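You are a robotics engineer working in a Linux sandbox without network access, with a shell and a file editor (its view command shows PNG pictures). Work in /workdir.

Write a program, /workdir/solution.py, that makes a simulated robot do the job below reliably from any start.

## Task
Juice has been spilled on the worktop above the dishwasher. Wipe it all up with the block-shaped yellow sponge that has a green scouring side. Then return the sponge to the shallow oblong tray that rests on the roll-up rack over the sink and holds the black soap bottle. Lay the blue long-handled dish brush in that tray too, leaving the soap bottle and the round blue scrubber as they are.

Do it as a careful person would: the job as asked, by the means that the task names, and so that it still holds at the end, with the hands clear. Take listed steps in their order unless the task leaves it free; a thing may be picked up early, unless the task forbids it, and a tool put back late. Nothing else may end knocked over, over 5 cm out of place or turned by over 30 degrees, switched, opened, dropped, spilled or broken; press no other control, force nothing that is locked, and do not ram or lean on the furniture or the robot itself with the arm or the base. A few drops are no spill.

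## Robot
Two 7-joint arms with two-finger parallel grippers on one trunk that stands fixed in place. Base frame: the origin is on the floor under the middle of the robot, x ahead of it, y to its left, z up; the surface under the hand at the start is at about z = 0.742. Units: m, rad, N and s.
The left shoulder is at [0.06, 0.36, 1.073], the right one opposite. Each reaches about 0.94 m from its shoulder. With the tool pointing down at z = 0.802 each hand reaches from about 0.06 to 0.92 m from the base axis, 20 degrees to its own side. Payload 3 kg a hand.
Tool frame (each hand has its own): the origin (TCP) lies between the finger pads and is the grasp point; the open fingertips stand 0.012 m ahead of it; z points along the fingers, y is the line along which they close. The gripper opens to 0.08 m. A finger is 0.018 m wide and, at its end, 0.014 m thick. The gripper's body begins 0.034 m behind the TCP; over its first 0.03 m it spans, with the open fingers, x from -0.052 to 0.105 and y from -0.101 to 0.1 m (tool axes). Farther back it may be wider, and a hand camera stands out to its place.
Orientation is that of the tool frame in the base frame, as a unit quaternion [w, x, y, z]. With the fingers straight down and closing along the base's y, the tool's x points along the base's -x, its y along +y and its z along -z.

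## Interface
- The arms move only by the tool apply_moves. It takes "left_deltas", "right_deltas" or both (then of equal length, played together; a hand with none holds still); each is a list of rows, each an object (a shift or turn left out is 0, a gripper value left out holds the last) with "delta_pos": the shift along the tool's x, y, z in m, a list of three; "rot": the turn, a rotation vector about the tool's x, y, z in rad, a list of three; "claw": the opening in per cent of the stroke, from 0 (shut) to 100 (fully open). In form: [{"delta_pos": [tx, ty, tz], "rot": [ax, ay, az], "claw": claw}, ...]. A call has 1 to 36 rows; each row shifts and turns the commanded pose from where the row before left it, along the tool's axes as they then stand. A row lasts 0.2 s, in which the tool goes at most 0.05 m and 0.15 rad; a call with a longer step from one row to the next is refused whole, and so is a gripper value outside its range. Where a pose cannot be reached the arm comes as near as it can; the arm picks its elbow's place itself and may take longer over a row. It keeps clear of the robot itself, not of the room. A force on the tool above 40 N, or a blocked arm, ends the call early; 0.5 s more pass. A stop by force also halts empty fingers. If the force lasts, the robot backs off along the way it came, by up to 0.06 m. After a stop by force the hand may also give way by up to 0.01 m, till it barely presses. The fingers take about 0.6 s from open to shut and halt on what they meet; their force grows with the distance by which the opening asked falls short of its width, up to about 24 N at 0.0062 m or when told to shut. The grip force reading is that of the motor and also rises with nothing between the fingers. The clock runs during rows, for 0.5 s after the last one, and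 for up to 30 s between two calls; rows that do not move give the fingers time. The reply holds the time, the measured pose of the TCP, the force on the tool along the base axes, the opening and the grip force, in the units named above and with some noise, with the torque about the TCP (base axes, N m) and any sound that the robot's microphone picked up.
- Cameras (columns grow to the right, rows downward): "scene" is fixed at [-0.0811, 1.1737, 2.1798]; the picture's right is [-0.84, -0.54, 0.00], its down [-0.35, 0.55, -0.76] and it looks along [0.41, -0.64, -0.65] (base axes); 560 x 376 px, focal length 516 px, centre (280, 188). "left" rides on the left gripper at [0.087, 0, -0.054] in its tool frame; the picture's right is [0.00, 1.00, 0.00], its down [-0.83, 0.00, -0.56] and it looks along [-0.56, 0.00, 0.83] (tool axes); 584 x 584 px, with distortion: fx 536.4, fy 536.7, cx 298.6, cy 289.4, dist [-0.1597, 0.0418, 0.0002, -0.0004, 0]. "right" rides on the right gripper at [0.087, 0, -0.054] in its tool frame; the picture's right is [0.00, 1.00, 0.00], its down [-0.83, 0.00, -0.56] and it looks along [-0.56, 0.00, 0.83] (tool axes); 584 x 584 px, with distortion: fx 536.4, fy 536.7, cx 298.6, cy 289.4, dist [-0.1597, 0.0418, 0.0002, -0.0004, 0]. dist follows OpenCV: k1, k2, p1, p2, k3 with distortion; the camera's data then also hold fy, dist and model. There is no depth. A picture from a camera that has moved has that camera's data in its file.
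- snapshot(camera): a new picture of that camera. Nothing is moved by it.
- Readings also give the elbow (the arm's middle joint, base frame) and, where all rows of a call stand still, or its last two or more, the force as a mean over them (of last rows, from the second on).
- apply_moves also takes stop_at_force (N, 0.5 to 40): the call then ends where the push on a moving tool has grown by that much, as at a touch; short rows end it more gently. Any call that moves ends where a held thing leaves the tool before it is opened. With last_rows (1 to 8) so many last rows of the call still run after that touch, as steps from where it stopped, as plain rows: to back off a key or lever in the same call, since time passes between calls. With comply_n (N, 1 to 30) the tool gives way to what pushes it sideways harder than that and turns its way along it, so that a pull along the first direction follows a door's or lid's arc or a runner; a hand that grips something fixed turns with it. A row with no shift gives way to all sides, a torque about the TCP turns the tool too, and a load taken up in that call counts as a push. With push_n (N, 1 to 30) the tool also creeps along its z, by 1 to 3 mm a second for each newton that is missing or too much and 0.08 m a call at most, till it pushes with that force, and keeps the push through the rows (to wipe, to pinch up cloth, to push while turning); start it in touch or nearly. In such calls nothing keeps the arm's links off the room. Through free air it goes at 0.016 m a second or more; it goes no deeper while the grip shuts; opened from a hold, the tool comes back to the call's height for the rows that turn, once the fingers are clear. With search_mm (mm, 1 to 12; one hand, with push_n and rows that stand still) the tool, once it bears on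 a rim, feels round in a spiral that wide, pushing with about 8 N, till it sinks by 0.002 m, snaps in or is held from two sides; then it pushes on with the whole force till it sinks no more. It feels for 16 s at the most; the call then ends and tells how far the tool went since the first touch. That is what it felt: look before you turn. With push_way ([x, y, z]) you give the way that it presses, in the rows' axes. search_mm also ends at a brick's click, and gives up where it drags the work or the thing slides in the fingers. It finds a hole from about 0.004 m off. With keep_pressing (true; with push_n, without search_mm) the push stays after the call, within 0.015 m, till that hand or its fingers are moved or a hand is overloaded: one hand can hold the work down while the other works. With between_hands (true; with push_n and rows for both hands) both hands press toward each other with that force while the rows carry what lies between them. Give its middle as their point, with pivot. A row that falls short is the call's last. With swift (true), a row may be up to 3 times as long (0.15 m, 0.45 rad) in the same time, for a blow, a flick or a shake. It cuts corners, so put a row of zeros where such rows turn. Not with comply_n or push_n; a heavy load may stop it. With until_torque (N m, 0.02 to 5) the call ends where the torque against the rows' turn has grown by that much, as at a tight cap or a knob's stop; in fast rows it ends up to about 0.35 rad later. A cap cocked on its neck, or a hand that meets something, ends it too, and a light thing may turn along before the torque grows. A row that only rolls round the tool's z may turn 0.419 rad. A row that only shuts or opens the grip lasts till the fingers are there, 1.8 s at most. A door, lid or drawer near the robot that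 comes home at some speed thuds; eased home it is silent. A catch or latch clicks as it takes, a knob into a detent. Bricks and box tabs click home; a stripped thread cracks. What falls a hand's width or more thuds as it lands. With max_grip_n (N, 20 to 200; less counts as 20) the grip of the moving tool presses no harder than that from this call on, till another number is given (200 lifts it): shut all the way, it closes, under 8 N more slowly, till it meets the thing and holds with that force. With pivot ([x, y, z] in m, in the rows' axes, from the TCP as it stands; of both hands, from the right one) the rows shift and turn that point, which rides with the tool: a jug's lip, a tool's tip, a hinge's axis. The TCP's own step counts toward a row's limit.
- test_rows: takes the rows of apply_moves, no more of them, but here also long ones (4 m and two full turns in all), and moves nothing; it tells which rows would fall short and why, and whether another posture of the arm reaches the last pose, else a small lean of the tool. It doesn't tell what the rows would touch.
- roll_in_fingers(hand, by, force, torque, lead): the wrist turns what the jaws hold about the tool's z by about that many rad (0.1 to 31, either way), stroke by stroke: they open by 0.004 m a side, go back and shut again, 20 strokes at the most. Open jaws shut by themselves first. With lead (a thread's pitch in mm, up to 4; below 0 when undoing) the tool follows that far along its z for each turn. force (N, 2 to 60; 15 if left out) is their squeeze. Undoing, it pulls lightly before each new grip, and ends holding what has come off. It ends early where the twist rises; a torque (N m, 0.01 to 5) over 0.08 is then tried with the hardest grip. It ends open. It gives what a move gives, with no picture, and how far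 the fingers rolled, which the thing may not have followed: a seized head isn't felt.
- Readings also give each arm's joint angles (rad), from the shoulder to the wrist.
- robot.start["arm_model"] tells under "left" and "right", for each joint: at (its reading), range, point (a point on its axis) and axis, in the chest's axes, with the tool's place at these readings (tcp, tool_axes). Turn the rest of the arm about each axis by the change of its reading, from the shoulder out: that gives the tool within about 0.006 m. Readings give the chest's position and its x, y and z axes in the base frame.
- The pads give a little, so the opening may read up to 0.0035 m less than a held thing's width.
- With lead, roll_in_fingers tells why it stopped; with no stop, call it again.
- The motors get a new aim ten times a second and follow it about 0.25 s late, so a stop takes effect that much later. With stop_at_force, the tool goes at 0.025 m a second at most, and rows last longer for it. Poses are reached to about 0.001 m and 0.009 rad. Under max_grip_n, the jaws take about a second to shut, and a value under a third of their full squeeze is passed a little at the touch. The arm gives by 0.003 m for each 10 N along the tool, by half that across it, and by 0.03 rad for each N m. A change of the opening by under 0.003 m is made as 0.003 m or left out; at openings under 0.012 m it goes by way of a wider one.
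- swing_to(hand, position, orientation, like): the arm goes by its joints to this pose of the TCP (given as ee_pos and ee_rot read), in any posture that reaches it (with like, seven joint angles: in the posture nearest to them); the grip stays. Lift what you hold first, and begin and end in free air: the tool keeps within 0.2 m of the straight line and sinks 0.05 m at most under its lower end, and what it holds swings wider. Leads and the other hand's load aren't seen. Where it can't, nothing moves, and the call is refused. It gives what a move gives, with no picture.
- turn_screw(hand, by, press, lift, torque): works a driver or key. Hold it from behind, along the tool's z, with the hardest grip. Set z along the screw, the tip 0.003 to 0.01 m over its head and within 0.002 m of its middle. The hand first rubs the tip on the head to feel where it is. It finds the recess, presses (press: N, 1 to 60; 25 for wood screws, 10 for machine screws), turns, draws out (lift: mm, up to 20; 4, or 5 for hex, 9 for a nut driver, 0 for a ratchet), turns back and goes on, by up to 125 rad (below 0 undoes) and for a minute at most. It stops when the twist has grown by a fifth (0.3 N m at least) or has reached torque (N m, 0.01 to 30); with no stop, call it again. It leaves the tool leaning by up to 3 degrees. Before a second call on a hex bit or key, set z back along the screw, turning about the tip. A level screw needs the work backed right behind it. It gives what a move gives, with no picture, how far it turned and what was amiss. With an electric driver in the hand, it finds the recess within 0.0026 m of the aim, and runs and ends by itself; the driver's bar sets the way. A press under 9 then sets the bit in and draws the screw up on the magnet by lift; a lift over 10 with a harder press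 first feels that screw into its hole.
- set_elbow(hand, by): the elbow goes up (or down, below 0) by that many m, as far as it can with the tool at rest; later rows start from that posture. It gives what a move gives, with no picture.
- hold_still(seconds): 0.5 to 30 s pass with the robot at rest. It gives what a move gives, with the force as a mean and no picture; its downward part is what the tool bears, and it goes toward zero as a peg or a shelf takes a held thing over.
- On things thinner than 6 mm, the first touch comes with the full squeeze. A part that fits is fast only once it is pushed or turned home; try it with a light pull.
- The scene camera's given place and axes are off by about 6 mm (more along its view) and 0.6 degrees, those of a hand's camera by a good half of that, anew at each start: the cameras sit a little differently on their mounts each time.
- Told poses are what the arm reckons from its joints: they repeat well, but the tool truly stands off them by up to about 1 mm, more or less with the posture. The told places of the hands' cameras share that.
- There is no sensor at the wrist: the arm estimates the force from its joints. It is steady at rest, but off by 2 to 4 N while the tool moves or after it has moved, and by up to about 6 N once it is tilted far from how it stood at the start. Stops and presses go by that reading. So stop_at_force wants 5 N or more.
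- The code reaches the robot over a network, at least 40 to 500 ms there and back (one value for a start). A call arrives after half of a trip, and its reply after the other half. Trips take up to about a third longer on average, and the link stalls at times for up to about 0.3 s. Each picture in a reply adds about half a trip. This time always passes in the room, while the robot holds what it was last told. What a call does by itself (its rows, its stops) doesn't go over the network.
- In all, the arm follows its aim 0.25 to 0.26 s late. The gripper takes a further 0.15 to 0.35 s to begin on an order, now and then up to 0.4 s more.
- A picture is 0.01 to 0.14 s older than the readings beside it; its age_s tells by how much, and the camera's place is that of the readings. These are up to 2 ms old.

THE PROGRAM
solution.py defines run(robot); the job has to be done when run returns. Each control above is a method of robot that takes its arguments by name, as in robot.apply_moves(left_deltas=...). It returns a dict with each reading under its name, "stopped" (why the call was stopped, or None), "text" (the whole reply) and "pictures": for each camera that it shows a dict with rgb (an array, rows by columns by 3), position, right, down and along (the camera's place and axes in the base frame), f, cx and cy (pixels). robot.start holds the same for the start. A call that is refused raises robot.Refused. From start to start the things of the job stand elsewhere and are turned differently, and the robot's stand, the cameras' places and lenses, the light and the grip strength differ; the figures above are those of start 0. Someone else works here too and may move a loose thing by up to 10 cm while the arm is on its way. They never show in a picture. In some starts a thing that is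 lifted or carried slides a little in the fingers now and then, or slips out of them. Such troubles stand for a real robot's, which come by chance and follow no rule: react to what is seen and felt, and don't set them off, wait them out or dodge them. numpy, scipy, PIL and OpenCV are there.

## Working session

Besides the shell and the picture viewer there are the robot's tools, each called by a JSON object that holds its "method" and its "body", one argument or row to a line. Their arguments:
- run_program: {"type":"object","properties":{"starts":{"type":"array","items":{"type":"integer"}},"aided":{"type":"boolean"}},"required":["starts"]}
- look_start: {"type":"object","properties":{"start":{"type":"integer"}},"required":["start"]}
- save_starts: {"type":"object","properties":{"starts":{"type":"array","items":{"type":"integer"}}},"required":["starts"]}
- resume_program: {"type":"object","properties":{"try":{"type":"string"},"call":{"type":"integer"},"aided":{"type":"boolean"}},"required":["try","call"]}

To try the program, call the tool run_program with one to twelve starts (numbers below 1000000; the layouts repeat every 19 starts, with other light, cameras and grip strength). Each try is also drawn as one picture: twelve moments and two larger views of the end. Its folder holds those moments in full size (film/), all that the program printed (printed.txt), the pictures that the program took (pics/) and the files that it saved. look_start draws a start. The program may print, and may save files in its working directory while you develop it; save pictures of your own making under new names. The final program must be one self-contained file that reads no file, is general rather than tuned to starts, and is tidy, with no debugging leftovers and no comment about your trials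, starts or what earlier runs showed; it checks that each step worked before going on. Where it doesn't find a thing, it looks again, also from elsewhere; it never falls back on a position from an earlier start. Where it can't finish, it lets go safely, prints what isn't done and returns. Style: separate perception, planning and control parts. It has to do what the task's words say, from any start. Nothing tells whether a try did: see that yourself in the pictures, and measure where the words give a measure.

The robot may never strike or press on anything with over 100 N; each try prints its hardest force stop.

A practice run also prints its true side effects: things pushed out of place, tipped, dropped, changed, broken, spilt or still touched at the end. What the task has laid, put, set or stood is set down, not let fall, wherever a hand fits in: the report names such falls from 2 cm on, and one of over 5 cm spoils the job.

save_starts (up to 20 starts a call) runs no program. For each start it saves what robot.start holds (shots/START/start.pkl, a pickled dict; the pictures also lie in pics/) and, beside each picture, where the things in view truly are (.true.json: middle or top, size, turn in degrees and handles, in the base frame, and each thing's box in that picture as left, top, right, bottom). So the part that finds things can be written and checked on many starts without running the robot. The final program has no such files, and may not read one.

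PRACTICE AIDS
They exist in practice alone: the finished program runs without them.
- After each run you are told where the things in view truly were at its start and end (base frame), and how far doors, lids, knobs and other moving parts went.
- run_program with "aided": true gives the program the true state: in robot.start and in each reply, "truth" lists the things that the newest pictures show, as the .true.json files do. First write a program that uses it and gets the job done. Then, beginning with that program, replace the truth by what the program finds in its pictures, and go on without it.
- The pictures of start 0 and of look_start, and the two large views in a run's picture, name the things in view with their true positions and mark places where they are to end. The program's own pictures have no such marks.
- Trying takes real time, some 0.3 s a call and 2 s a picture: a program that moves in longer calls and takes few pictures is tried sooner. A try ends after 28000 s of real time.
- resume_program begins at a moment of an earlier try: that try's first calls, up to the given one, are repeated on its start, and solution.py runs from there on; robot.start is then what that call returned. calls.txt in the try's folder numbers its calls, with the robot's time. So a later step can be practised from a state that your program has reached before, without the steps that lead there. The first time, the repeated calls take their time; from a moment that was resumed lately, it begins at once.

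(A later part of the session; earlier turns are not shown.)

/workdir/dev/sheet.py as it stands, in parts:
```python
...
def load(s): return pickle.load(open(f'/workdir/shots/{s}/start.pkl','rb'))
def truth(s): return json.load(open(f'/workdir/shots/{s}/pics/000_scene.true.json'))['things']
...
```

View /workdir/out/m.png

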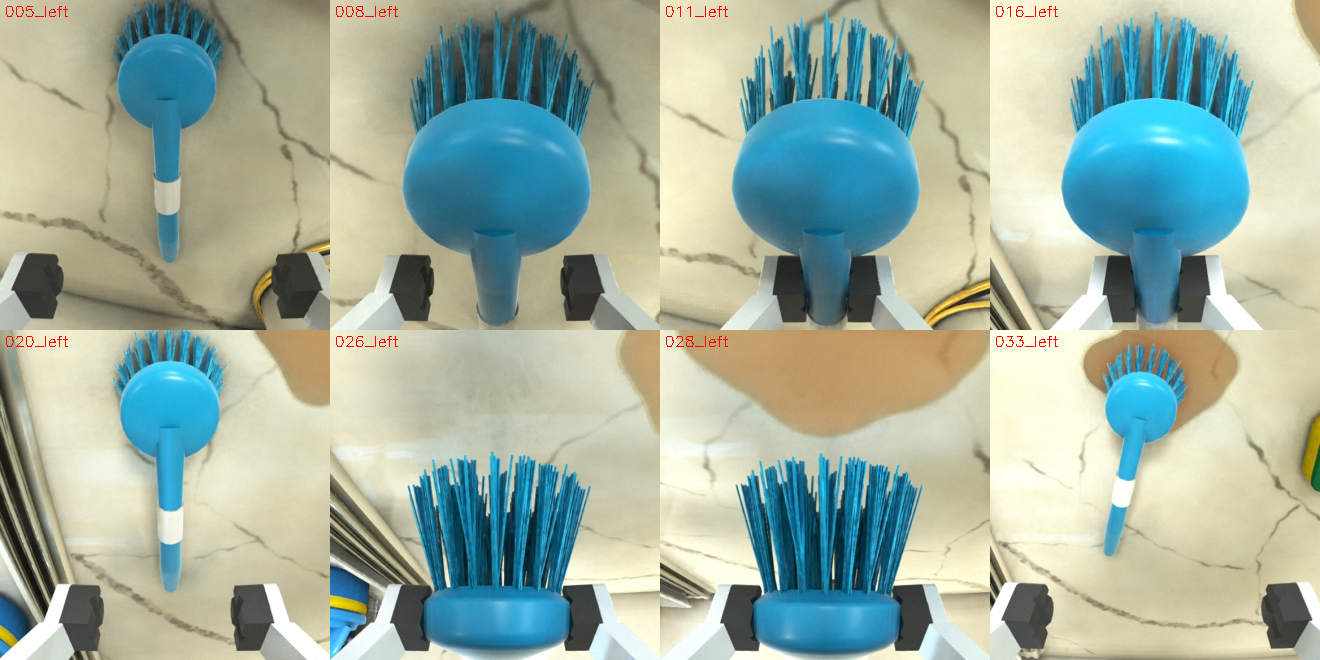

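```bash
cd /workdir; cat > src/a_geometry.py <<'E'
"""Wipe up spilled juice with the sponge, then lay the sponge and the dish brush in the tray.

Parts: geometry and shapes, perception, planning, control, and the job that ties them together.
Lengths are in metres, angles in radians; poses are 4 x 4 matrices in the base frame.
"""
import itertools
from dataclasses import dataclass, field
from functools import lru_cache

import cv2
import numpy as np
from scipy import ndimage
from scipy.optimize import least_squares
from scipy.spatial import ConvexHull
from scipy.spatial.transform import Rotation

# ======================================================================================
# Geometry and shapes
# ======================================================================================

UP = np.array([0.0, 0.0, 1.0])
FINGERS_DOWN = np.diag([-1.0, 1.0, -1.0])
STROKE = 0.08

USUAL_WORKTOP_HEIGHT = 0.915        # first guess only; the height is measured in each run
USABLE_WORKTOP_DEPTH = 0.52         # from the wall, with a safe margin to the front edge
TRAY_HALF = np.array([0.185, 0.091])
TRAY_FLOOR_HALF = np.array([0.174, 0.080])
TRAY_FLOOR_ABOVE_WORKTOP = 0.017
TRAY_DEPTH = 0.015
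SPONGE_HALF = np.array([0.055, 0.033, 0.014])
SCRUBBER_RADIUS = 0.054
TOWEL_STAND_RADIUS = 0.075


def turn(axis, angle):
    return Rotation.from_rotvec(angle * np.eye(3)["xyz".index(axis)]).as_matrix()


def make_pose(position=(0.0, 0.0, 0.0), rotation=np.eye(3)):
    pose = np.eye(4)
    pose[:3, :3], pose[:3, 3] = rotation, position
    return pose


def transform(pose, points):
    """Points carried by one pose, or by each of a stack of poses."""
    moved = np.atleast_2d(points) @ np.swapaxes(pose[..., :3, :3], -1, -2) + pose[..., None, :3, 3]
    return moved[..., 0, :] if np.ndim(points) == 1 else moved


def shifted(pose, offset):
    return make_pose(pose[:3, 3] + offset, pose[:3, :3])


def heading(pose):
    return np.arctan2(pose[1, 0], pose[0, 0])


def wrapped(angle, middle=0.0):
    return (angle - middle + np.pi) % (2 * np.pi) - np.pi + middle


def angle_between(pose, other):
    return Rotation.from_matrix(pose[:3, :3].T @ other[:3, :3]).magnitude()


def ring(centre, radius, pitch=0.0, count=16):
    """A circle whose axis leans from z toward x by pitch."""
    angles = np.linspace(0, 2 * np.pi, count, endpoint=False)
    flat = radius * np.column_stack([np.cos(angles), np.sin(angles), np.zeros(count)])
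    return flat @ turn("y", pitch).T + centre


class Solid:
    """A convex body: the hull of its corner points."""

    def __init__(self, *corners):
        self.corners = np.vstack(corners)
        hull = ConvexHull(self.corners)
        self.triangles = hull.simplices
        self.planes = np.unique(hull.equations.round(6), axis=0)
        self.low, self.high = self.corners.min(0), self.corners.max(0)

    def at(self, pose):
        return Solid(transform(pose, self.corners))

    def distance(self, points):
        """A lower bound of each point's distance from the body, negative inside."""
        return (points @ self.planes[:, :3].T + self.planes[:, 3]).max(-1)

    def skin(self, spacing):
        """The corners, and points spread over the faces."""
        weights = np.array([(i, j, 24 - i - j) for i in range(25) for j in range(25 - i)]) / 24
        dense = (weights @ self.corners[self.triangles]).reshape(-1, 3)
        keep = np.unique(np.floor(dense / spacing), axis=0, return_index=True)[1]
        return np.vstack([self.corners, dense[keep]])


def box(xs, ys, zs):
    return Solid(list(itertools.product(xs, ys, zs)))


def cylinder(foot, radius, height):
    return Solid(ring(foot, radius), ring(foot + height * UP, radius))


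class Shape:
    """A thing made of convex parts. Each attitude is a rotation in which it lies at rest."""

    def __init__(self, name, colour, parts, core, attitudes=(np.eye(3),), period=2 * np.pi):
        self.name, self.colour, self.parts = name, colour, parts
        self.core = np.array(core)          # middle of its bulkiest part
        self.attitudes = attitudes
        self.period = period                # the turn about z after which it looks the same
        self.corners = np.vstack([part.corners for part in parts])
        self.skin = np.vstack([part.skin(0.016) for part in parts])
        self.middle = (self.corners.min(0) + self.corners.max(0)) / 2
        self.radius = np.linalg.norm(self.corners - self.middle, axis=1).max()

    def resting(self, core_xy, rotation, support_z):
        """Its pose with this rotation, the core over core_xy and the lowest point on the support."""
        height = support_z - (self.corners @ rotation[2]).min()
        return make_pose([*(core_xy - (rotation @ self.core)[:2]), height], rotation)

    def bottom(self, pose):
        return transform(pose, self.corners)[:, 2].min()

    def solids(self, pose):
        return [part.at(pose) for part in self.parts]


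def sponge_shape():
    """Origin in the middle, x along its length."""
    rounding = 0.011
    arcs = [ring((sx * (SPONGE_HALF[0] - rounding), sy * (SPONGE_HALF[1] - rounding), z), radius, count=12)
            for sx in (-1, 1) for sy in (-1, 1)
            for z, radius in ((-SPONGE_HALF[2], rounding - 0.001), (SPONGE_HALF[2], rounding - 0.001))]
    points = np.vstack(arcs)
    return Shape("sponge", "sponge", [Solid(points[ConvexHull(points).vertices])], (0, 0, 0),
                 attitudes=(np.eye(3), turn("x", np.pi / 2)), period=np.pi)


def brush_shape():
    """Standing on its bristles: origin under the head, x along the handle."""
    lean = 0.093

    def head(height, radius):
        return ring(0.003 * UP + height * turn("y", lean)[:, 2], radius, lean)

    spine = [(0.012, 0.054, 0.007, 0.0), (0.078, 0.049, 0.0065, 0.2), (0.116, 0.038, 0.0068, 0.35),
             (0.173, 0.0125, 0.0058, 0.45), (0.188, 0.004, 0.0035, 0.5)]
    sections = [ring((x, 0, z), radius, np.pi / 2 + slope, 8) for x, z, radius, slope in spine]
    parts = [Solid(head(0.0, 0.029), head(0.039, 0.021)),
             Solid(head(0.039, 0.0235), head(0.049, 0.023), head(0.054, 0.014)),
             Solid(*sections[0:2]), Solid(*sections[1:3]), Solid(*sections[2:5])]
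    on_side = [turn("y", 0.12) @ turn("x", roll) for roll in (-1.7, 1.7)]
    on_back = turn("y", 0.1) @ turn("x", np.pi)
    return Shape("dish brush", "blue", parts, (0.003, 0, 0.033), attitudes=(np.eye(3), *on_side, on_back))


def scrubber_shape():
    """Origin under the middle, x along its loop handle."""
    body = Solid(ring((0, 0, 0), 0.05, count=24), ring((0, 0, 0.048), SCRUBBER_RADIUS, count=24))
    loop = Solid([(x, y, z) for y in (-0.008, 0.008) for side in (-1, 1)
                  for x, z in ((0.047 * side, 0.05), (0.045 * side, 0.075), (0.028 * side, 0.094))])
    return Shape("scrubber", "blue", [body, loop], (0, 0, 0.04), period=np.pi)


SPONGE, BRUSH, SCRUBBER = sponge_shape(), brush_shape(), scrubber_shape()


def finger_solids(opening, swell=0.0):
    """The two fingers in the tool frame."""
    return [Solid([(x, side * y, z) for x in (-0.009 - swell, 0.009 + swell)
                   for z, thickness in ((0.012 + swell, 0.014), (-0.034, 0.026))
                   for y in (opening / 2 - swell, opening / 2 + thickness + swell)])
            for side in (-1, 1)]


HAND_BODY = [box((-0.052, 0.035), (-0.101, 0.101), (-0.1, -0.034)),
             box((0.0, 0.105), (-0.035, 0.035), (-0.08, -0.034)),
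             cylinder(-0.26 * UP, 0.06, 0.16)]


@lru_cache(maxsize=None)
def hand_skin(opening):
    return np.vstack([solid.skin(0.012) for solid in finger_solids(opening)]
                     + [solid.skin(0.022) for solid in HAND_BODY])


E
cat > src/b_perception.py <<'E'
# ======================================================================================
# Perception
# ======================================================================================

SLIDE_AND_TURN = (0, 1, 5)          # free parameters of a fit: shifts x, y, z, turns x, y, z
ALL_FREE = (0, 1, 2, 3, 4, 5)


def disc(radius):
    size = 2 * max(1, int(round(radius))) + 1
    return cv2.getStructuringElement(cv2.MORPH_ELLIPSE, (size, size))


def morph(mask, operation, radius):
    return cv2.morphologyEx(mask.astype(np.uint8), operation, disc(radius)) > 0


def blobs(mask, min_area):
    """Connected pieces of a mask, the largest first."""
    count, labels, stats, _ = cv2.connectedComponentsWithStats(mask.astype(np.uint8))
    areas = stats[:, cv2.CC_STAT_AREA]
    return [labels == i for i in sorted(range(1, count), key=lambda i: -areas[i]) if areas[i] >= min_area]


class View:
    """One picture, undistorted, with the place of its camera."""

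    def __init__(self, picture):
        self.origin = np.array(picture["position"], float)
        self.axes = np.array([picture["right"], picture["down"], picture["along"]], float)
        self.focal = np.array([picture["f"], picture.get("fy", picture["f"])])
        pad = 30 if "dist" in picture else 0
        self.centre = np.array([picture["cx"], picture["cy"]]) + pad
        height, width = picture["rgb"].shape[:2]
        given, padded = (np.array([[self.focal[0], 0, cx], [0, self.focal[1], cy], [0, 0, 1]])
                         for cx, cy in (self.centre - pad, self.centre))
        us, vs = cv2.initUndistortRectifyMap(given, np.array(picture.get("dist", [0.0] * 5), float), None, padded,
                                             (width + 2 * pad, height + 2 * pad), cv2.CV_32FC1)
        rgb = cv2.remap(picture["rgb"], us, vs, cv2.INTER_LINEAR, borderMode=cv2.BORDER_REPLICATE)
        self.rgb = cv2.GaussianBlur(rgb.astype(np.float32) / 255, (0, 0), 0.7)
        self.visible = (us > 1) & (us < width - 2) & (vs > 1) & (vs < height - 2)
        self.hue, self.saturation, self.value = cv2.split(cv2.cvtColor(self.rgb, cv2.COLOR_RGB2HSV))
        self.masks = {}

    def depth(self, points):
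        return (points - self.origin) @ self.axes[2]

    def project(self, points):
        local = (points - self.origin) @ self.axes.T
        return local[..., :2] / np.maximum(local[..., 2:], 0.01) * self.focal + self.centre

    def scale(self, point):
        """Pixels per metre at the point."""
        return self.focal[0] / max(self.depth(point), 0.03)

    def on_plane(self, pixels, z):
        flat = (np.asarray(pixels, float) - self.centre) / self.focal
        rays = flat @ self.axes[:2] + self.axes[2]
        return self.origin + rays * (z - self.origin[2]) / np.minimum(rays[..., 2:], -1e-3)

    def sample(self, image, points):
        """The image's values where a two-dimensional array of points appears; zero outside."""
        pixels = self.project(points).astype(np.float32)
        return cv2.remap(image.astype(np.float32), pixels[..., 0], pixels[..., 1], cv2.INTER_LINEAR)

    def sees(self, points):
        return self.sample(self.visible, points) > 0.99

    def draw(self, corner_sets):
        """The silhouette of convex bodies."""
        canvas = np.zeros(self.visible.shape, np.uint8)
        for corners in corner_sets:
            if self.depth(corners).max() > 0.02:
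                outline = cv2.convexHull(np.round(self.project(corners) * 4).astype(np.int32))
                cv2.fillConvexPoly(canvas, outline, 1, shift=2)
        return canvas > 0

    def hide(self, corner_sets, margin):
        """Leave the pixels that these bodies cover out of account."""
        self.visible &= ~morph(self.draw(corner_sets), cv2.MORPH_DILATE, margin)

    def hued(self, low, high, saturation):
        return (self.hue > low) & (self.hue < high) & (self.saturation > saturation) & (self.value > 0.06)

    def mask(self, colour):
        if colour not in self.masks:
            mask = morph(self.hued(180, 216, 0.42), cv2.MORPH_OPEN, 1)
            if colour == "sponge":
                scrubber_stripe = morph(mask, cv2.MORPH_CLOSE, 15)
                green = morph(self.hued(110, 158, 0.45), cv2.MORPH_OPEN, 1)
                yellow = morph(self.hued(41, 110, 0.58), cv2.MORPH_OPEN, 1) & ~scrubber_stripe
                mask = ndimage.binary_propagation(green, mask=morph(green | yellow, cv2.MORPH_CLOSE, 2))
            self.masks[colour] = mask
        return self.masks[colour] & self.visible


def outline_distance(polygons, pixels):
    """Signed distance of pixels from the outline of the hulls of these point sets."""
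    distances = []
    for points in polygons:
        hull = points[cv2.convexHull(points.astype(np.float32), returnPoints=False)[:, 0]]
        edges = np.roll(hull, -1, axis=0) - hull
        normals = edges[:, ::-1] * [1, -1] / (np.linalg.norm(edges, axis=1, keepdims=True) + 1e-9)
        distances.append((pixels @ normals.T - (hull * normals).sum(1)).max(1))
    return np.min(distances, axis=0)


class Silhouette:
    """The pixels of a thing's colour that one view shows around a guessed pose."""

    def __init__(self, view, shape, pose):
        self.view, self.shape = view, shape
        self.scale = view.scale(transform(pose, shape.core))
        near = ndimage.distance_transform_edt(~self.drawn(pose)) < 0.025 * self.scale
        closed = morph(view.mask(shape.colour), cv2.MORPH_CLOSE, min(0.003 * self.scale, 22))
        self.mask = ndimage.binary_fill_holes(closed) & view.visible & near
        inner = morph(view.visible & near, cv2.MORPH_ERODE, 2)
        edge = np.argwhere(self.mask & ~morph(self.mask, cv2.MORPH_ERODE, 1) & inner)[:, ::-1]
        self.edge = edge[::max(1, len(edge) // 150)].astype(float)
        self.gap = ndimage.distance_transform_edt(view.visible & ~self.mask)

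    def drawn(self, pose):
        return self.view.draw([transform(pose, part.corners) for part in self.shape.parts])

    def residuals(self, pose):
        """Misfits in millimetres: of the seen edge from the model's, and of the model from the seen pixels."""
        polygons = [self.view.project(transform(pose, part.corners)) for part in self.shape.parts]
        spill = ndimage.map_coordinates(self.gap, np.vstack(polygons).T[::-1], order=1, mode="nearest")
        edges = outline_distance(polygons, self.edge) + 0.5
        return np.concatenate([edges, spill]) * 1000 / self.scale

    def overlap(self, pose):
        """Shared and joint area of the model's and the seen silhouette, in square metres."""
        drawn = self.drawn(pose) & self.view.visible
        return np.array([(drawn & self.mask).sum(), (drawn | self.mask).sum()]) / self.scale ** 2


@dataclass
class Sighting:
    pose: np.ndarray
    match: float        # shared over joint area of the silhouettes
    area: float         # shared area


def fit(shape, views, pose, free, axes=np.eye(3), stiffness=0.02):
    """Refine a pose until the shape's outline matches what the views show of its colour."""
    def varied(start, values):
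        step = np.zeros(6)
        step[list(free)] = values
        spin = Rotation.from_rotvec(axes @ step[3:] / 100).as_matrix()
        pivot = transform(start, shape.core)
        return make_pose(pivot - spin @ pivot + axes @ step[:3] / 1000, spin) @ start

    silhouettes = []
    for tolerance in (6.0, 1.0):
        silhouettes = [Silhouette(view, shape, pose) for view in views]
        seen = [silhouette for silhouette in silhouettes if len(silhouette.edge) > 12]
        if not seen:
            return Sighting(pose, 0.0, 0.0)
        result = least_squares(
            lambda values: np.concatenate([s.residuals(varied(pose, values - 1)) for s in seen]
                                          + [stiffness * (values - 1)]),
            np.ones(len(free)), loss="cauchy", f_scale=tolerance, diff_step=None, x_scale=10.0,
            ftol=1e-3, xtol=1e-3, max_nfev=40, jac="2-point")
        pose = varied(pose, result.x - 1)
    shared, joint = sum(silhouette.overlap(pose) for silhouette in silhouettes)
    return Sighting(pose, shared / max(joint, 1e-9), shared)


def guesses(shape, view, support_z, attitudes, allowed):
    """Rough poses that would explain the coloured blobs of a view, the likeliest first."""
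    mask = morph(view.mask(shape.colour), cv2.MORPH_CLOSE, 3)
    scored = []
    for blob in blobs(mask, 25)[:5]:
        thickness = ndimage.distance_transform_edt(blob)
        pixel = np.argwhere(thickness > 0.8 * thickness.max()).mean(0)[::-1]
        core = view.on_plane(pixel, support_z + shape.core[2] - shape.corners[:, 2].min())
        if not allowed(core):
            continue
        reach = int(2 * shape.radius * view.scale(core))
        window = tuple(slice(max(int(c) - reach, 0), int(c) + reach) for c in pixel[::-1])
        for attitude, yaw in itertools.product(attitudes, np.arange(0, shape.period, np.pi / 12)):
            pose = shape.resting(core[:2], turn("z", yaw) @ attitude, support_z)
            drawn = (view.draw([transform(pose, part.corners) for part in shape.parts]) & view.visible)[window]
            scored.append(((drawn & mask[window]).sum() / max((drawn | blob[window]).sum(), 1), pose))
    return [pose for _, pose in sorted(scored, key=lambda item: -item[0])]


def spot(shape, views, support_z, allowed):
    """The best rough sighting that any one of the views gives, or None."""
    sightings = [fit(shape, [view], pose, SLIDE_AND_TURN) for view in views
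                 for pose in guesses(shape, view, support_z, shape.attitudes[:1], allowed)[:2]]
    sightings = [s for s in sightings if s.match > 0.4 and allowed(transform(s.pose, shape.core))]
    return max(sightings, key=lambda s: s.match ** 2 * s.area, default=None)


def measure(shape, views, support_z, allowed):
    """The full pose from close views; unusual attitudes are tried where the usual one fits badly."""
    best = None
    for attitude in shape.attitudes:
        for pose in [p for view in views for p in guesses(shape, view, support_z, [attitude], allowed)[:2]]:
            sighting = fit(shape, views, fit(shape, views, pose, SLIDE_AND_TURN).pose, ALL_FREE)
            if best is None or sighting.match > best.match:
                best = sighting
            if best.match > (0.9 if shape is SPONGE else 0.82):
                return best
    return best


def plane_grid(centre, half, spacing, yaw=0.0):
    """A level grid of points; rows run along the yawed x."""
    xs, ys = np.meshgrid(*(np.arange(-h, h + spacing / 2, spacing) for h in half), indexing="ij")
    return np.stack([xs, ys, np.zeros_like(xs)], axis=-1) @ turn("z", yaw).T + centre


def find_tray(views, scrubber_at, floor_z):
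    """The tray's pose (middle of its floor, x toward the wall) from its bright rim around the scrubber."""
    spacing, centre = 0.001, np.array([*scrubber_at[:2], floor_z + TRAY_DEPTH])
    along, across = np.round((TRAY_HALF - 0.003) / spacing).astype(int)

    def rim_evidence(yaw):
        grid = plane_grid(centre, 2 * TRAY_HALF - 0.04, spacing, yaw)
        ends, sides = np.zeros((2, *grid.shape[:2]))
        for view in views:
            bright = cv2.GaussianBlur(np.log(view.sample(view.value, grid) + 0.05), (0, 0), 1.0)
            clear = morph(view.sees(grid) & (view.sample(view.saturation, grid) < 0.45), cv2.MORPH_ERODE, 6)
            for axis, total in enumerate((ends, sides)):
                beside = np.maximum(np.roll(bright, 5, axis), np.roll(bright, -5, axis))
                total += np.clip(bright - beside, -0.05, 0.12) * clear
        ends = ndimage.uniform_filter1d(ends, 2 * across - 20, axis=1)
        sides = ndimage.uniform_filter1d(sides, 2 * along - 20, axis=0)
        score = (ends[:-2 * along, across:-across] + 0.5 * ends[2 * along:, across:-across]
                 + sides[along:-along, :-2 * across] + sides[along:-along, 2 * across:]) / len(views)
        i, j = np.unravel_index(score.argmax(), score.shape)
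        return score[i, j], yaw, grid[i + along, j + across]

    _, rough_yaw, _ = max((rim_evidence(yaw) for yaw in np.arange(-0.3, 0.31, 0.03)), key=lambda r: r[0])
    score, yaw, middle = max((rim_evidence(rough_yaw + yaw) for yaw in np.arange(-0.02, 0.021, 0.005)),
                             key=lambda r: r[0])
    return Sighting(make_pose([*middle[:2], floor_z], turn("z", yaw)), score, 0.0)


def find_bottle(views, tray):
    """The foot of the black bottle: the place in the tray above which the views are dark."""
    feet = plane_grid(tray[:3, 3], TRAY_FLOOR_HALF - 0.025, 0.005, heading(tray))
    dark, seen = np.zeros((2, *feet.shape[:2]))
    for view, height, side in itertools.product(views, (0.05, 0.09, 0.13), (-0.025, 0.0, 0.025)):
        points = feet + height * UP + side * tray[:3, 1]
        open_view = view.sees(points) & (view.sample(view.mask("blue") & (view.value > 0.3), points) < 0.5)
        dark += open_view * (view.sample(view.value, points) < 0.25)
        seen += open_view
    share = dark / (seen + 3)
    return feet[share > 0.9 * share.max()].mean(0) if share.max() > 0.4 else None


def find_towel_stand(views, worktop_z, area):
    """The foot of the paper towel stand, from the golden wire ring that it stands on, or None."""
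    spacing = 0.003
    grid = area + 0.006 * UP
    radius = TOWEL_STAND_RADIUS / spacing
    kernel = np.hypot(*np.mgrid[-35:36, -35:36])
    kernel = (np.abs(kernel - radius) < 2).astype(np.float32)
    votes, nearness = np.zeros((2, *grid.shape[:2]))
    for view in views:
        gold = view.hued(36, 52, 0.5) & view.visible & ~morph(view.mask("sponge"), cv2.MORPH_DILATE, 5)
        gold = morph(view.sample(gold, grid) > 0.3, cv2.MORPH_DILATE, 1)
        votes += cv2.filter2D(gold.astype(np.float32), -1, kernel / kernel.sum())
    best = np.unravel_index(votes.argmax(), votes.shape)
    return np.array([*grid[best][:2], worktop_z]), votes[best]


def find_juice(view, grid, min_area):
    """Points of a level grid at which the view shows brown liquid amid the pale worktop."""
    spacing = np.linalg.norm(grid[0, 1] - grid[0, 0])
    logs = np.log(view.sample(view.rgb, grid) + 0.02)
    seen = view.sees(grid)
    pale = seen & (view.sample(view.saturation, grid) < 0.36) & (view.sample(view.value, grid) > 0.3)
    if pale.sum() < 100:
        return np.empty((0, 3))
    redder, yellower = (tint - np.median(tint[pale])
                        for tint in (logs[..., 0] - logs[..., 1], logs[..., 1] - logs[..., 2]))
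    brown = seen & (redder > 0.12) & (redder < 0.45) & (yellower > 0.1) & (yellower < 2.3 * redder)
    found = np.zeros_like(brown)
    for blob in blobs(morph(brown, cv2.MORPH_OPEN, 1), min_area / spacing ** 2):
        around = seen & morph(blob, cv2.MORPH_DILATE, 0.008 / spacing) & ~morph(blob, cv2.MORPH_DILATE, 0.003 / spacing)
        if around.any() and pale[around].mean() > 0.5 and np.median(redder[blob]) - np.median(redder[around]) > 0.12:
            found |= blob
    return grid[found]


E
cat > dev/t_perc.py <<'E'
import sys,time; sys.path.insert(0,'dev')
from sheet import load,truth
exec(open('src/a_geometry.py').read()+open('src/b_perception.py').read())
np.set_printoptions(precision=1,suppress=True)
def tool(d,h):
    q=d[h+'_ee_rot']; return make_pose(d[h+'_ee_pos'],Rotation.from_quat(q,scalar_first=True).as_matrix())
def views(d):
    V={c:View(p) for c,p in d['pictures'].items()}
    for h in ('left','right'):
        V[h].hide([transform(tool(d,h),f.corners) for f in finger_solids(0.08,0.004)],3)
    return V
ok=lambda p: 0.3<p[0]<1.2 and -0.5<p[1]<0.75
if __name__=='__main__':
  for s in range(19):
    d=load(s); t={x['name']:x for x in truth(s)}; V=views(d)
    sp=np.array(t['sponge']['centre']); off=sp-[0.58,0.35,0.929]
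    t0=time.time()
    a=spot(SPONGE,V.values(),0.915,ok); sc=spot(SCRUBBER,V.values(),0.932,ok)
    tr=find_tray([V['right']],sc.pose[:3,3],0.932); bo=find_bottle([V['right'],V['scene']],tr.pose)
    for v in V.values(): v.hide([transform(sc.pose,p.corners) for p in SCRUBBER.parts],6)
    b=spot(BRUSH,V.values(),0.915,ok)
    br=t['dish brush']; ya=np.radians(br['yaw'])+np.pi; head=np.array(br['centre'])-0.082*np.array([np.cos(ya),np.sin(ya),0])
    tw,vt=find_towel_stand([V['left'],V['scene']],0.915,plane_grid(tr.pose[:3,3]*[1,1,0]+[-0.07,0.5,0.915],(0.27,0.4),0.003))
    g=plane_grid(tr.pose[:3,3]*[1,1,0]+[-0.08,0.46,0.915],(0.28,0.33),0.002)
    js=[find_juice(V[c],g,3e-4) for c in('scene','left')]
    print(s,'sp',(a.pose[:2,3]-sp[:2])*1e3,'%.2f'%a.match,'br',(b.pose[:2,3]-head[:2])*1e3,'%.0f %.2f'%(np.degrees(wrapped(heading(b.pose)-ya)),b.match),
      'sc',(sc.pose[:2,3]-off[:2]-[0.778,-0.138])*1e3,'%.2f'%sc.match,'tr',(tr.pose[:2,3]-off[:2]-[0.757,-0.153])*1e3,'%.1f %.2f'%(np.degrees(heading(tr.pose)),tr.match),
      'bo',None if bo is None else np.round((bo-off-[0.892,-0.16,0])[:2]*1e3),'tw',np.round((tw-off-[0.866,0.562,0])[:2]*1e3),'%.2f'%vt,'j',[(len(j)*4//100,np.round((j.mean(0)-off-[0.524,0.165,0])[:2]*1e3).tolist()) if len(j) else 0 for j in js],'%.1fs'%(time.time()-t0))
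E
python3 dev/t_perc.py
```

```text
0 sp [ 2.8 -1.7] 0.99 br [-0.  -1.6] 1 0.88 sc [-2.9 -1.7] 0.92 tr [-3.5 -2.3] 1.4 0.34 bo [ 7. -6.] tw [1. 7.] 0.62 j [(55, [-2.0, 6.0]), (4, [34.0, -4.0])] 2.5s
1 sp [-5.5 -4.6] 0.98 br [-6.5  4.8] -1 0.81 sc [-1.3 -0.5] 0.92 tr [0.1 0. ] 1.4 0.30 bo [8. 5.] tw [-11.   0.] 0.38 j [(57, [-8.0, 8.0]), (5, [20.0, -1.0])] 2.8s
2 sp [ 4.  -0.8] 0.95 br [ 0.8 -0.3] 0 0.87 sc [-2.6 -0.5] 0.91 tr [-4.2 -2.1] 1.4 0.34 bo [ 5. -1.] tw [-6. -8.] 0.41 j [(54, [5.0, -8.0]), (53, [1.0, 6.0])] 3.0s
3 sp [-0.7  0.5] 0.99 br [-1.6  0.6] -0 0.88 sc [-2.4 -0.9] 0.89 tr [-3.1 -0.5] 1.4 0.30 bo [7. 3.] tw [ 13. -18.] 0.85 j [(56, [9.0, -5.0]), (7, [26.0, -5.0])] 2.4s
4 sp [4.  1.5] 0.98 br [2.5 2.2] 1 0.88 sc [ 1.7 -2.4] 0.94 tr [-0.  -2.8] 1.1 0.17 bo [13.  3.] tw [  -2. -561.] 0.21 j [(56, [5.0, 0.0]), (59, [-0.0, 4.0])] 2.6s
5 sp [ -9.7 -17.1] 0.89 br [-2.5 -1.7] -1 0.87 sc [2.4 0.8] 0.92 tr [0.7 1.2] 1.4 0.34 bo [ 7. -2.] tw [-7. -8.] 0.79 j [(54, [-13.0, -11.0]), 0] 2.9s
6 sp [  0.6 -20.7] 0.94 br [  2.7 -24.3] -1 0.82 sc [  9.9 -41.2] 0.80 tr [1.1 3.1] 1.4 0.19 bo [ 5. -0.] tw [ -22. -180.] 0.07 j [(57, [-4.0, -24.0]), (57, [-1.0, 1.0])] 2.6s
7 sp [-0.7 -1.7] 0.98 br [-2.7 -0.8] -0 0.93 sc [-0.2  1.2] 0.90 tr [-3.8  1.4] 1.7 0.27 bo [-8. -0.] tw [   0. -545.] 0.20 j [(55, [-3.0, 1.0]), (13, [-2.0, 31.0])] 2.9s
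8 sp [1.  1.4] 0.96 br [-2.3 -0.4] -2 0.83 sc [-2.1 -1.2] 0.79 tr [-3.7 -1.8] 1.4 0.31 bo [-8. -1.] tw [  69. -239.] 0.23 j [(66, [38.0, 10.0]), (42, [-5.0, 17.0])] 2.8s
9 sp [2.7 3.7] 0.97 br [ 1.9 -4. ] -1 0.82 sc [-6.3  0.4] 0.79 tr [-6.9  0.8] 1.4 0.21 bo [-134.  -12.] tw [-414. -614.] 0.03 j [(57, [-4.0, 1.0]), (55, [-2.0, 5.0])] 2.7s
10 sp [5.2 1.8] 0.96 br [8.2 3.5] -144 0.69 sc [0.3 0.2] 0.99 tr [3.7 1.6] 1.7 0.14 bo [-24.  10.] tw [-10.  -4.] 0.17 j [(58, [3.0, 4.0]), 0] 2.6s
11 sp [3.9 2. ] 0.98 br [ 9.9 -1.5] -0 0.87 sc [ 9.4 -4.4] 0.76 tr [-0.2 -7.1] 1.1 0.22 bo [7. 8.] tw [  91. -580.] 0.11 j [(55, [6.0, 5.0]), (59, [-2.0, 1.0])] 2.5s
12 sp [-7.9  2.9] 0.99 br [-23.6  -0.6] 117 0.73 sc [-19.7  -3.7] 0.81 tr [2.7 0.4] 1.7 0.33 bo [-12. -12.] tw [-17.  -9.] 0.74 j [(55, [-26.0, -5.0]), (62, [-12.0, 3.0])] 2.7s
13 sp [ 1.5 -6. ] 0.97 br [-8.9 -1.7] -1 0.88 sc [-5.2 -1.9] 0.97 tr [61.1 -1.2] 0.9 0.16 bo [-1. -5.] tw [-16. -13.] 0.25 j [(58, [-3.0, -7.0]), 0] 2.9s
14 sp [  8.7 -30.3] 0.81 br [-3.  2.] 3 0.94 sc [ 1.  -2.2] 0.92 tr [ 0.4 -3.7] 1.4 0.34 bo [13.  1.] tw [  4. -46.] 0.70 j [(4, [38.0, -27.0]), 0] 2.1s
15 sp [-8.4  2.6] 0.95 br [-17.9   3.6] 2 0.95 sc [-4.3  3.1] 0.83 tr [-5.9  4.4] 1.7 0.17 bo [  2. -39.] tw [-14. -29.] 0.48 j [(50, [-14.0, -11.0]), (52, [-13.0, 7.0])] 2.0s
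16 sp [3.6 1.8] 0.99 br [2.1 3.8] -0 0.81 sc [1.1 2.9] 0.91 tr [-4.5  5.9] 2.0 0.19 bo [-28.   5.] tw [-0. -3.] 0.38 j [(61, [3.0, 7.0]), 0] 2.5s
17 sp [1.  0.7] 0.97 br [-2.6  6.5] -1 0.76 sc [ 3.1 -1. ] 0.85 tr [-1.6  0.4] 1.4 0.35 bo [ 0. 20.] tw [ -16. -561.] 0.20 j [(58, [-5.0, 10.0]), (44, [-1.0, 13.0])] 1.9s
18 sp [ 1.9 -3.8] 0.99 br [ 1.7 -5.1] -0 0.88 sc [-1.8 -0.5] 0.92 tr [-0.3 -0.2] 2.0 0.28 bo [-46.   6.] tw [25. -0.] 0.70 j [(58, [19.0, 1.0]), (28, [12.0, -3.0])] 2.5s
```

```bash
cd /workdir; cat > dev/t_fing.py <<'E'
import sys; sys.path.insert(0,'dev')
from t_perc import *
ims=[]
for s in range(19):
    d=load(s); out=[]
    for h in('left','right'):
        v=View(d['pictures'][h]); T=tool(d,h)
        # plane x=0.009 of the tool
        Y,Z=np.meshgrid(np.arange(-0.06,0.06,0.0003),np.arange(0.022,-0.02,-0.0003))
        P=transform(T,np.stack([Y*0+0.009,Y,Z],-1).reshape(-1,3)).reshape(*Y.shape,3)
        im=(v.sample(v.rgb,P)*255).astype(np.uint8)
        for y in(-0.04,0.04): cv2.line(im,(int((y+0.06)/0.0003),0),(int((y+0.06)/0.0003),200),(255,0,0),1)
        cv2.line(im,(0,33),(400,33),(255,0,0),1)
        im=np.hstack([im[:,:110],im[:,-110:]])
        cv2.putText(im,'%d%s'%(s,h[0]),(85,20),0,0.6,(0,0,255),2)
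        ims.append(im)
        out.append(np.round(transform(np.linalg.inv(T),v.origin)*1e3,1))
    if s<4: print(s,out)
ims+= [ims[0]*0]*2
cv2.imwrite('out/m.png',np.vstack([np.hstack(ims[i*8:i*8+8]) for i in range(5)])[...,::-1])
E
python3 dev/t_fing.py
```

```text
0 [array([ 86.5,   0.3, -53. ]), array([ 85.9,   0. , -54.2])]
1 [array([ 87.3,  -0.1, -53. ]), array([ 86.8,   0.6, -54.1])]
2 [array([ 85.9,   0.4, -52. ]), array([ 86.8,   0.6, -54.1])]
3 [array([ 86.2,   0.2, -53.1]), array([ 86.2,  -0.3, -53.9])]
```

View /workdir/out/m.png

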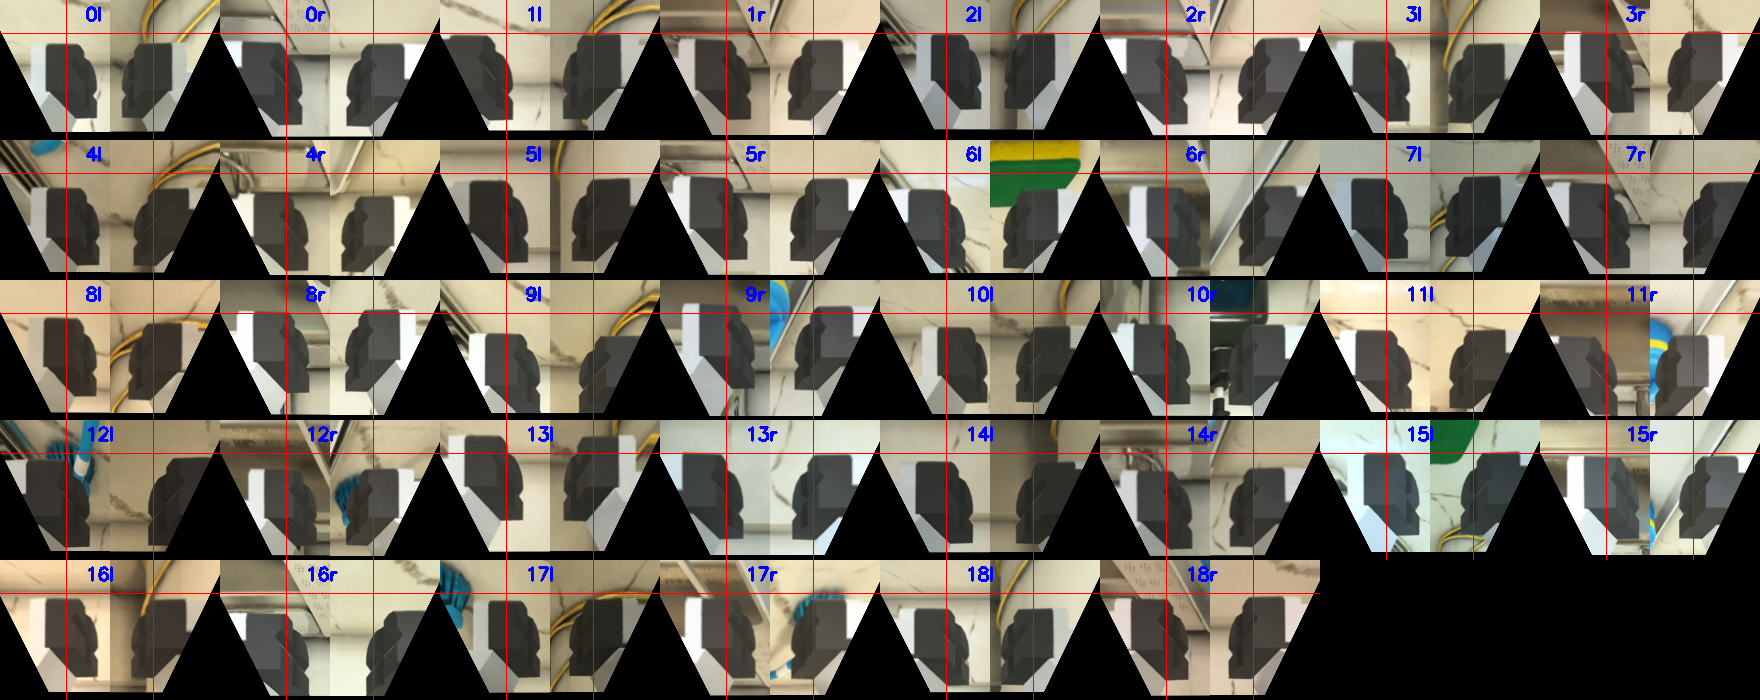

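```bash
cd /workdir; cat > dev/t_pad.py <<'E'
import sys; sys.path.insert(0,'dev')
from t_perc import *
np.set_printoptions(precision=4,suppress=True)
def toolview(d,h):
    p=dict(d['pictures'][h]); Ti=np.linalg.inv(tool(d,h))
    p['position']=transform(Ti,p['position'])
    for k in('right','down','along'): p[k]=Ti[:3,:3]@p[k]
    return View(p)
def pads(s):
    t,zt,zm,zb,zf,zg,xf=s
    return [np.array([(0.009,sd*(0.04+t),zt),(0.009,sd*0.04,zt),(0.009,sd*(0.04+t),zm),(0.009,sd*0.0405,zb),(-xf,sd*0.04,zf),(-xf,sd*0.04,zg)]) for sd in(-1,1)]
s0=np.array([0.008,0.009,-0.004,-0.012,0.002,-0.002,0.009])
D=[]
for s in range(19):
    d=load(s)
    for h in('left','right'):
        v=toolview(d,h); dr=v.draw(pads(s0)); thr=1.5*np.median(v.value[dr&v.visible])+0.04
        m=morph(v.value<thr,cv2.MORPH_OPEN,5)&v.visible
        near=morph(dr,cv2.MORPH_DILATE,35); m&=near
        e=np.argwhere(m&~morph(m,cv2.MORPH_ERODE,1)&morph(v.visible&near,cv2.MORPH_ERODE,2))[::8,::-1].astype(float)
        D.append((s,h,v,e))
def r1(sh,o,v,e): return outline_distance([v.project(p+o) for p in pads(sh)],e)+0.5
O=np.zeros((len(D),3)); sh=s0
for it in range(6):
    for i,(s,h,v,e) in enumerate(D):
        O[i]=least_squares(lambda o:r1(sh,o,v,e),O[i],loss='cauchy',f_scale=6 if it<2 else 2,x_scale=1e-3).x
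    m=O.mean(0); O-=m
    sh=least_squares(lambda x:np.concatenate([r1(x,O[i],D[i][2],D[i][3]) for i in range(len(D))]),sh,loss='cauchy',f_scale=3,x_scale=1e-3).x
    print(m,sh)
print(O.std(0), abs(O).max(0))
ims=[]
for i,(s,h,v,e) in enumerate(D[:12]):
    im=(v.rgb*255).astype(np.uint8)
    for p in pads(sh): cv2.polylines(im,[cv2.convexHull(np.round(v.project(p+O[i])).astype(np.int32))],True,(255,0,0),1)
    for q in e: im[int(q[1]),int(q[0])]=(0,255,0)
    ims.append(np.hstack([im[440:640,:190],im[440:640,-190:]]))
cv2.imwrite('out/m.png',np.vstack([np.hstack(ims[i*4:i*4+4]) for i in range(3)])[...,::-1])
np.set_printoptions(precision=1,suppress=True)
E0=[];E1=[]
for i,(s,h,v,e) in enumerate(D):
    d=load(s); t={x['name']:x for x in truth(s)}; sp=np.array(t['sponge']['centre']); off=sp-[0.58,0.35,0.929]
    V=views(d)[h]; es=[]
    for k in (0,1):
        V.origin=V.origin-k*tool(d,h)[:3,:3]@O[i]
        if h=='left': T=make_pose(sp,turn('z',np.radians(92))); f=fit(SPONGE,[V],T,SLIDE_AND_TURN)
        else: T=make_pose(off+[0.778,-0.138,0.932],turn('z',np.radians(-78))); f=fit(SCRUBBER,[V],T,SLIDE_AND_TURN)
        es.append((f.pose-T)[:2,3]*1e3)
    if f.match>0.8: E0.append(np.r_[es[0],h=='left']); E1.append(np.r_[es[1],h=='left'])
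for E_ in(np.array(E0),np.array(E1)):
    for k in(0,1): print('mean',E_[E_[:,2]==k,:2].mean(0),'sd',E_[E_[:,2]==k,:2].std(0),'max',abs(E_[E_[:,2]==k,:2]).max(0))
E
python3 dev/t_pad.py
```

```text
[ 0.0007  0.     -0.0008] [ 0.0087  0.0097 -0.0037 -0.0134  0.0135 -0.006   0.0082]
[ 0.0009  0.0003 -0.0007] [ 0.0093  0.0098 -0.0039 -0.0141  0.0122 -0.006   0.0076]
[-0.      0.0003 -0.    ] [ 0.0093  0.0098 -0.0039 -0.0141  0.0123 -0.0059  0.0076]
[-0.      0.0003 -0.    ] [ 0.0093  0.0098 -0.0039 -0.0141  0.0123 -0.0059  0.0076]
[-0.      0.0003 -0.    ] [ 0.0093  0.0098 -0.0039 -0.0141  0.0123 -0.0059  0.0077]
[-0.      0.0003 -0.    ] [ 0.0093  0.0098 -0.0039 -0.0141  0.0123 -0.0059  0.0077]
[0.0034 0.0019 0.0032] [0.0079 0.0047 0.0088]
mean [-0.5 -0.6] sd [3.2 2.2] max [6.5 7.1]
mean [ 0.2 -0. ] sd [4.  2.6] max [8.4 4.6]
mean [ 0.  -0.4] sd [2.  1.6] max [3.9 5.7]
mean [-0.5  0. ] sd [2.  0.8] max [5.9 1.6]
```

View /workdir/out/m.png

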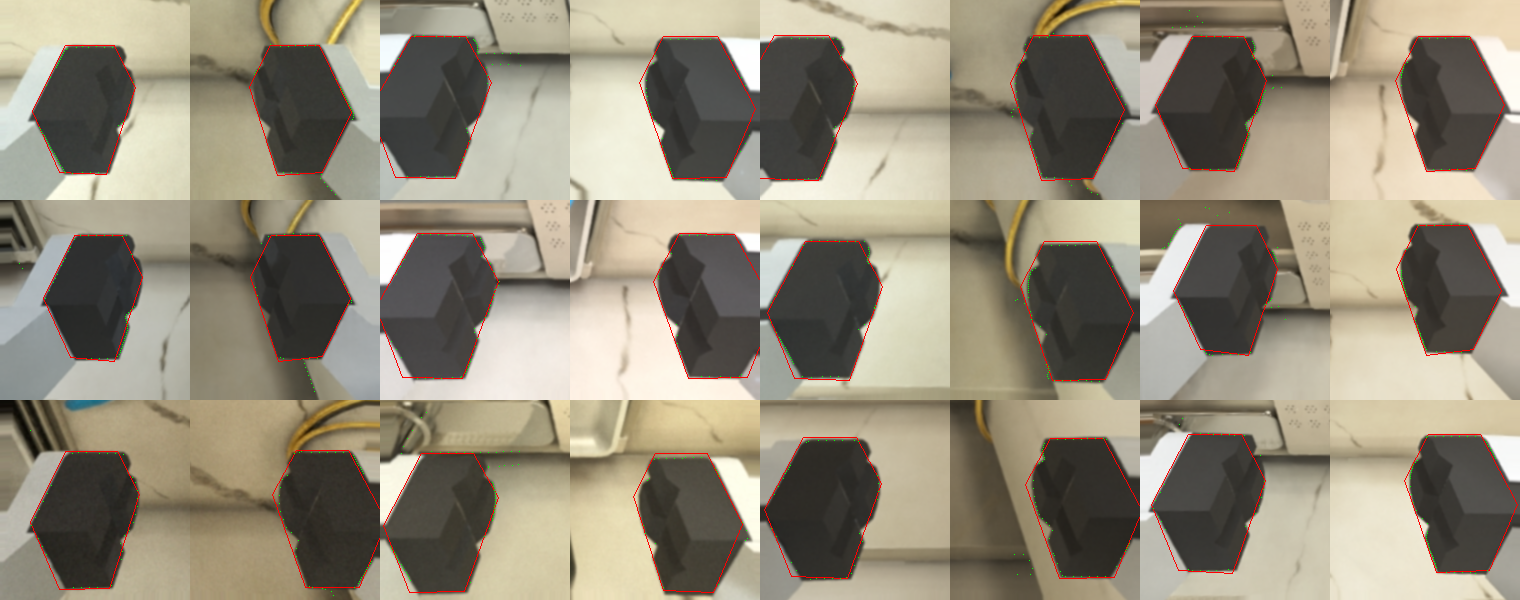

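```bash
cd /workdir; python3 - <<'E'
exec(open('src/a_geometry.py').read())
h=ConvexHull(BRUSH.corners)
for com in ([0.035,0,0.04],[0.05,0,0.04]):
  com=np.array(com); out=[]
  for tri,eq in zip(h.simplices,h.equations):
    P=BRUSH.corners[tri]; d=-(eq[:3]@com+eq[3]); q=com+d*eq[:3]
    w=np.linalg.lstsq(np.vstack([P.T,np.ones(3)]),np.r_[q,1],rcond=None)[0]
    if (w>-0.02).all():
        u=-eq[:3]; out.append((round(np.arctan2(u[1],u[2]),2),round(-np.arcsin(u[0]),2),round(d,4)))
  print(sorted(set((float(a),float(b),float(c)) for a,b,c in out)))
print(len(BRUSH.skin),len(SPONGE.skin),len(hand_skin(0.08)),len(BRUSH.corners),len(SPONGE.corners))
E
```

```text
[(-2.81, 0.08, 0.018), (-2.26, 0.17, 0.0196), (-1.94, 0.18, 0.0199), (-1.68, 0.13, 0.0201), (-0.02, 0.0, 0.0397), (0.02, 0.0, 0.0397), (1.68, 0.13, 0.0201), (1.94, 0.18, 0.0199), (2.26, 0.17, 0.0196), (2.81, 0.08, 0.018)]
[(-2.81, 0.08, 0.0168), (-2.75, 0.09, 0.0168), (-2.63, 0.1, 0.0169), (-2.26, 0.17, 0.017), (-1.94, 0.18, 0.0173), (-0.02, 0.0, 0.0396), (0.02, 0.0, 0.0396), (1.94, 0.18, 0.0173), (2.26, 0.17, 0.017), (2.63, 0.1, 0.0169), (2.75, 0.09, 0.0168), (2.81, 0.08, 0.0168)]
266 108 504 136 32
```

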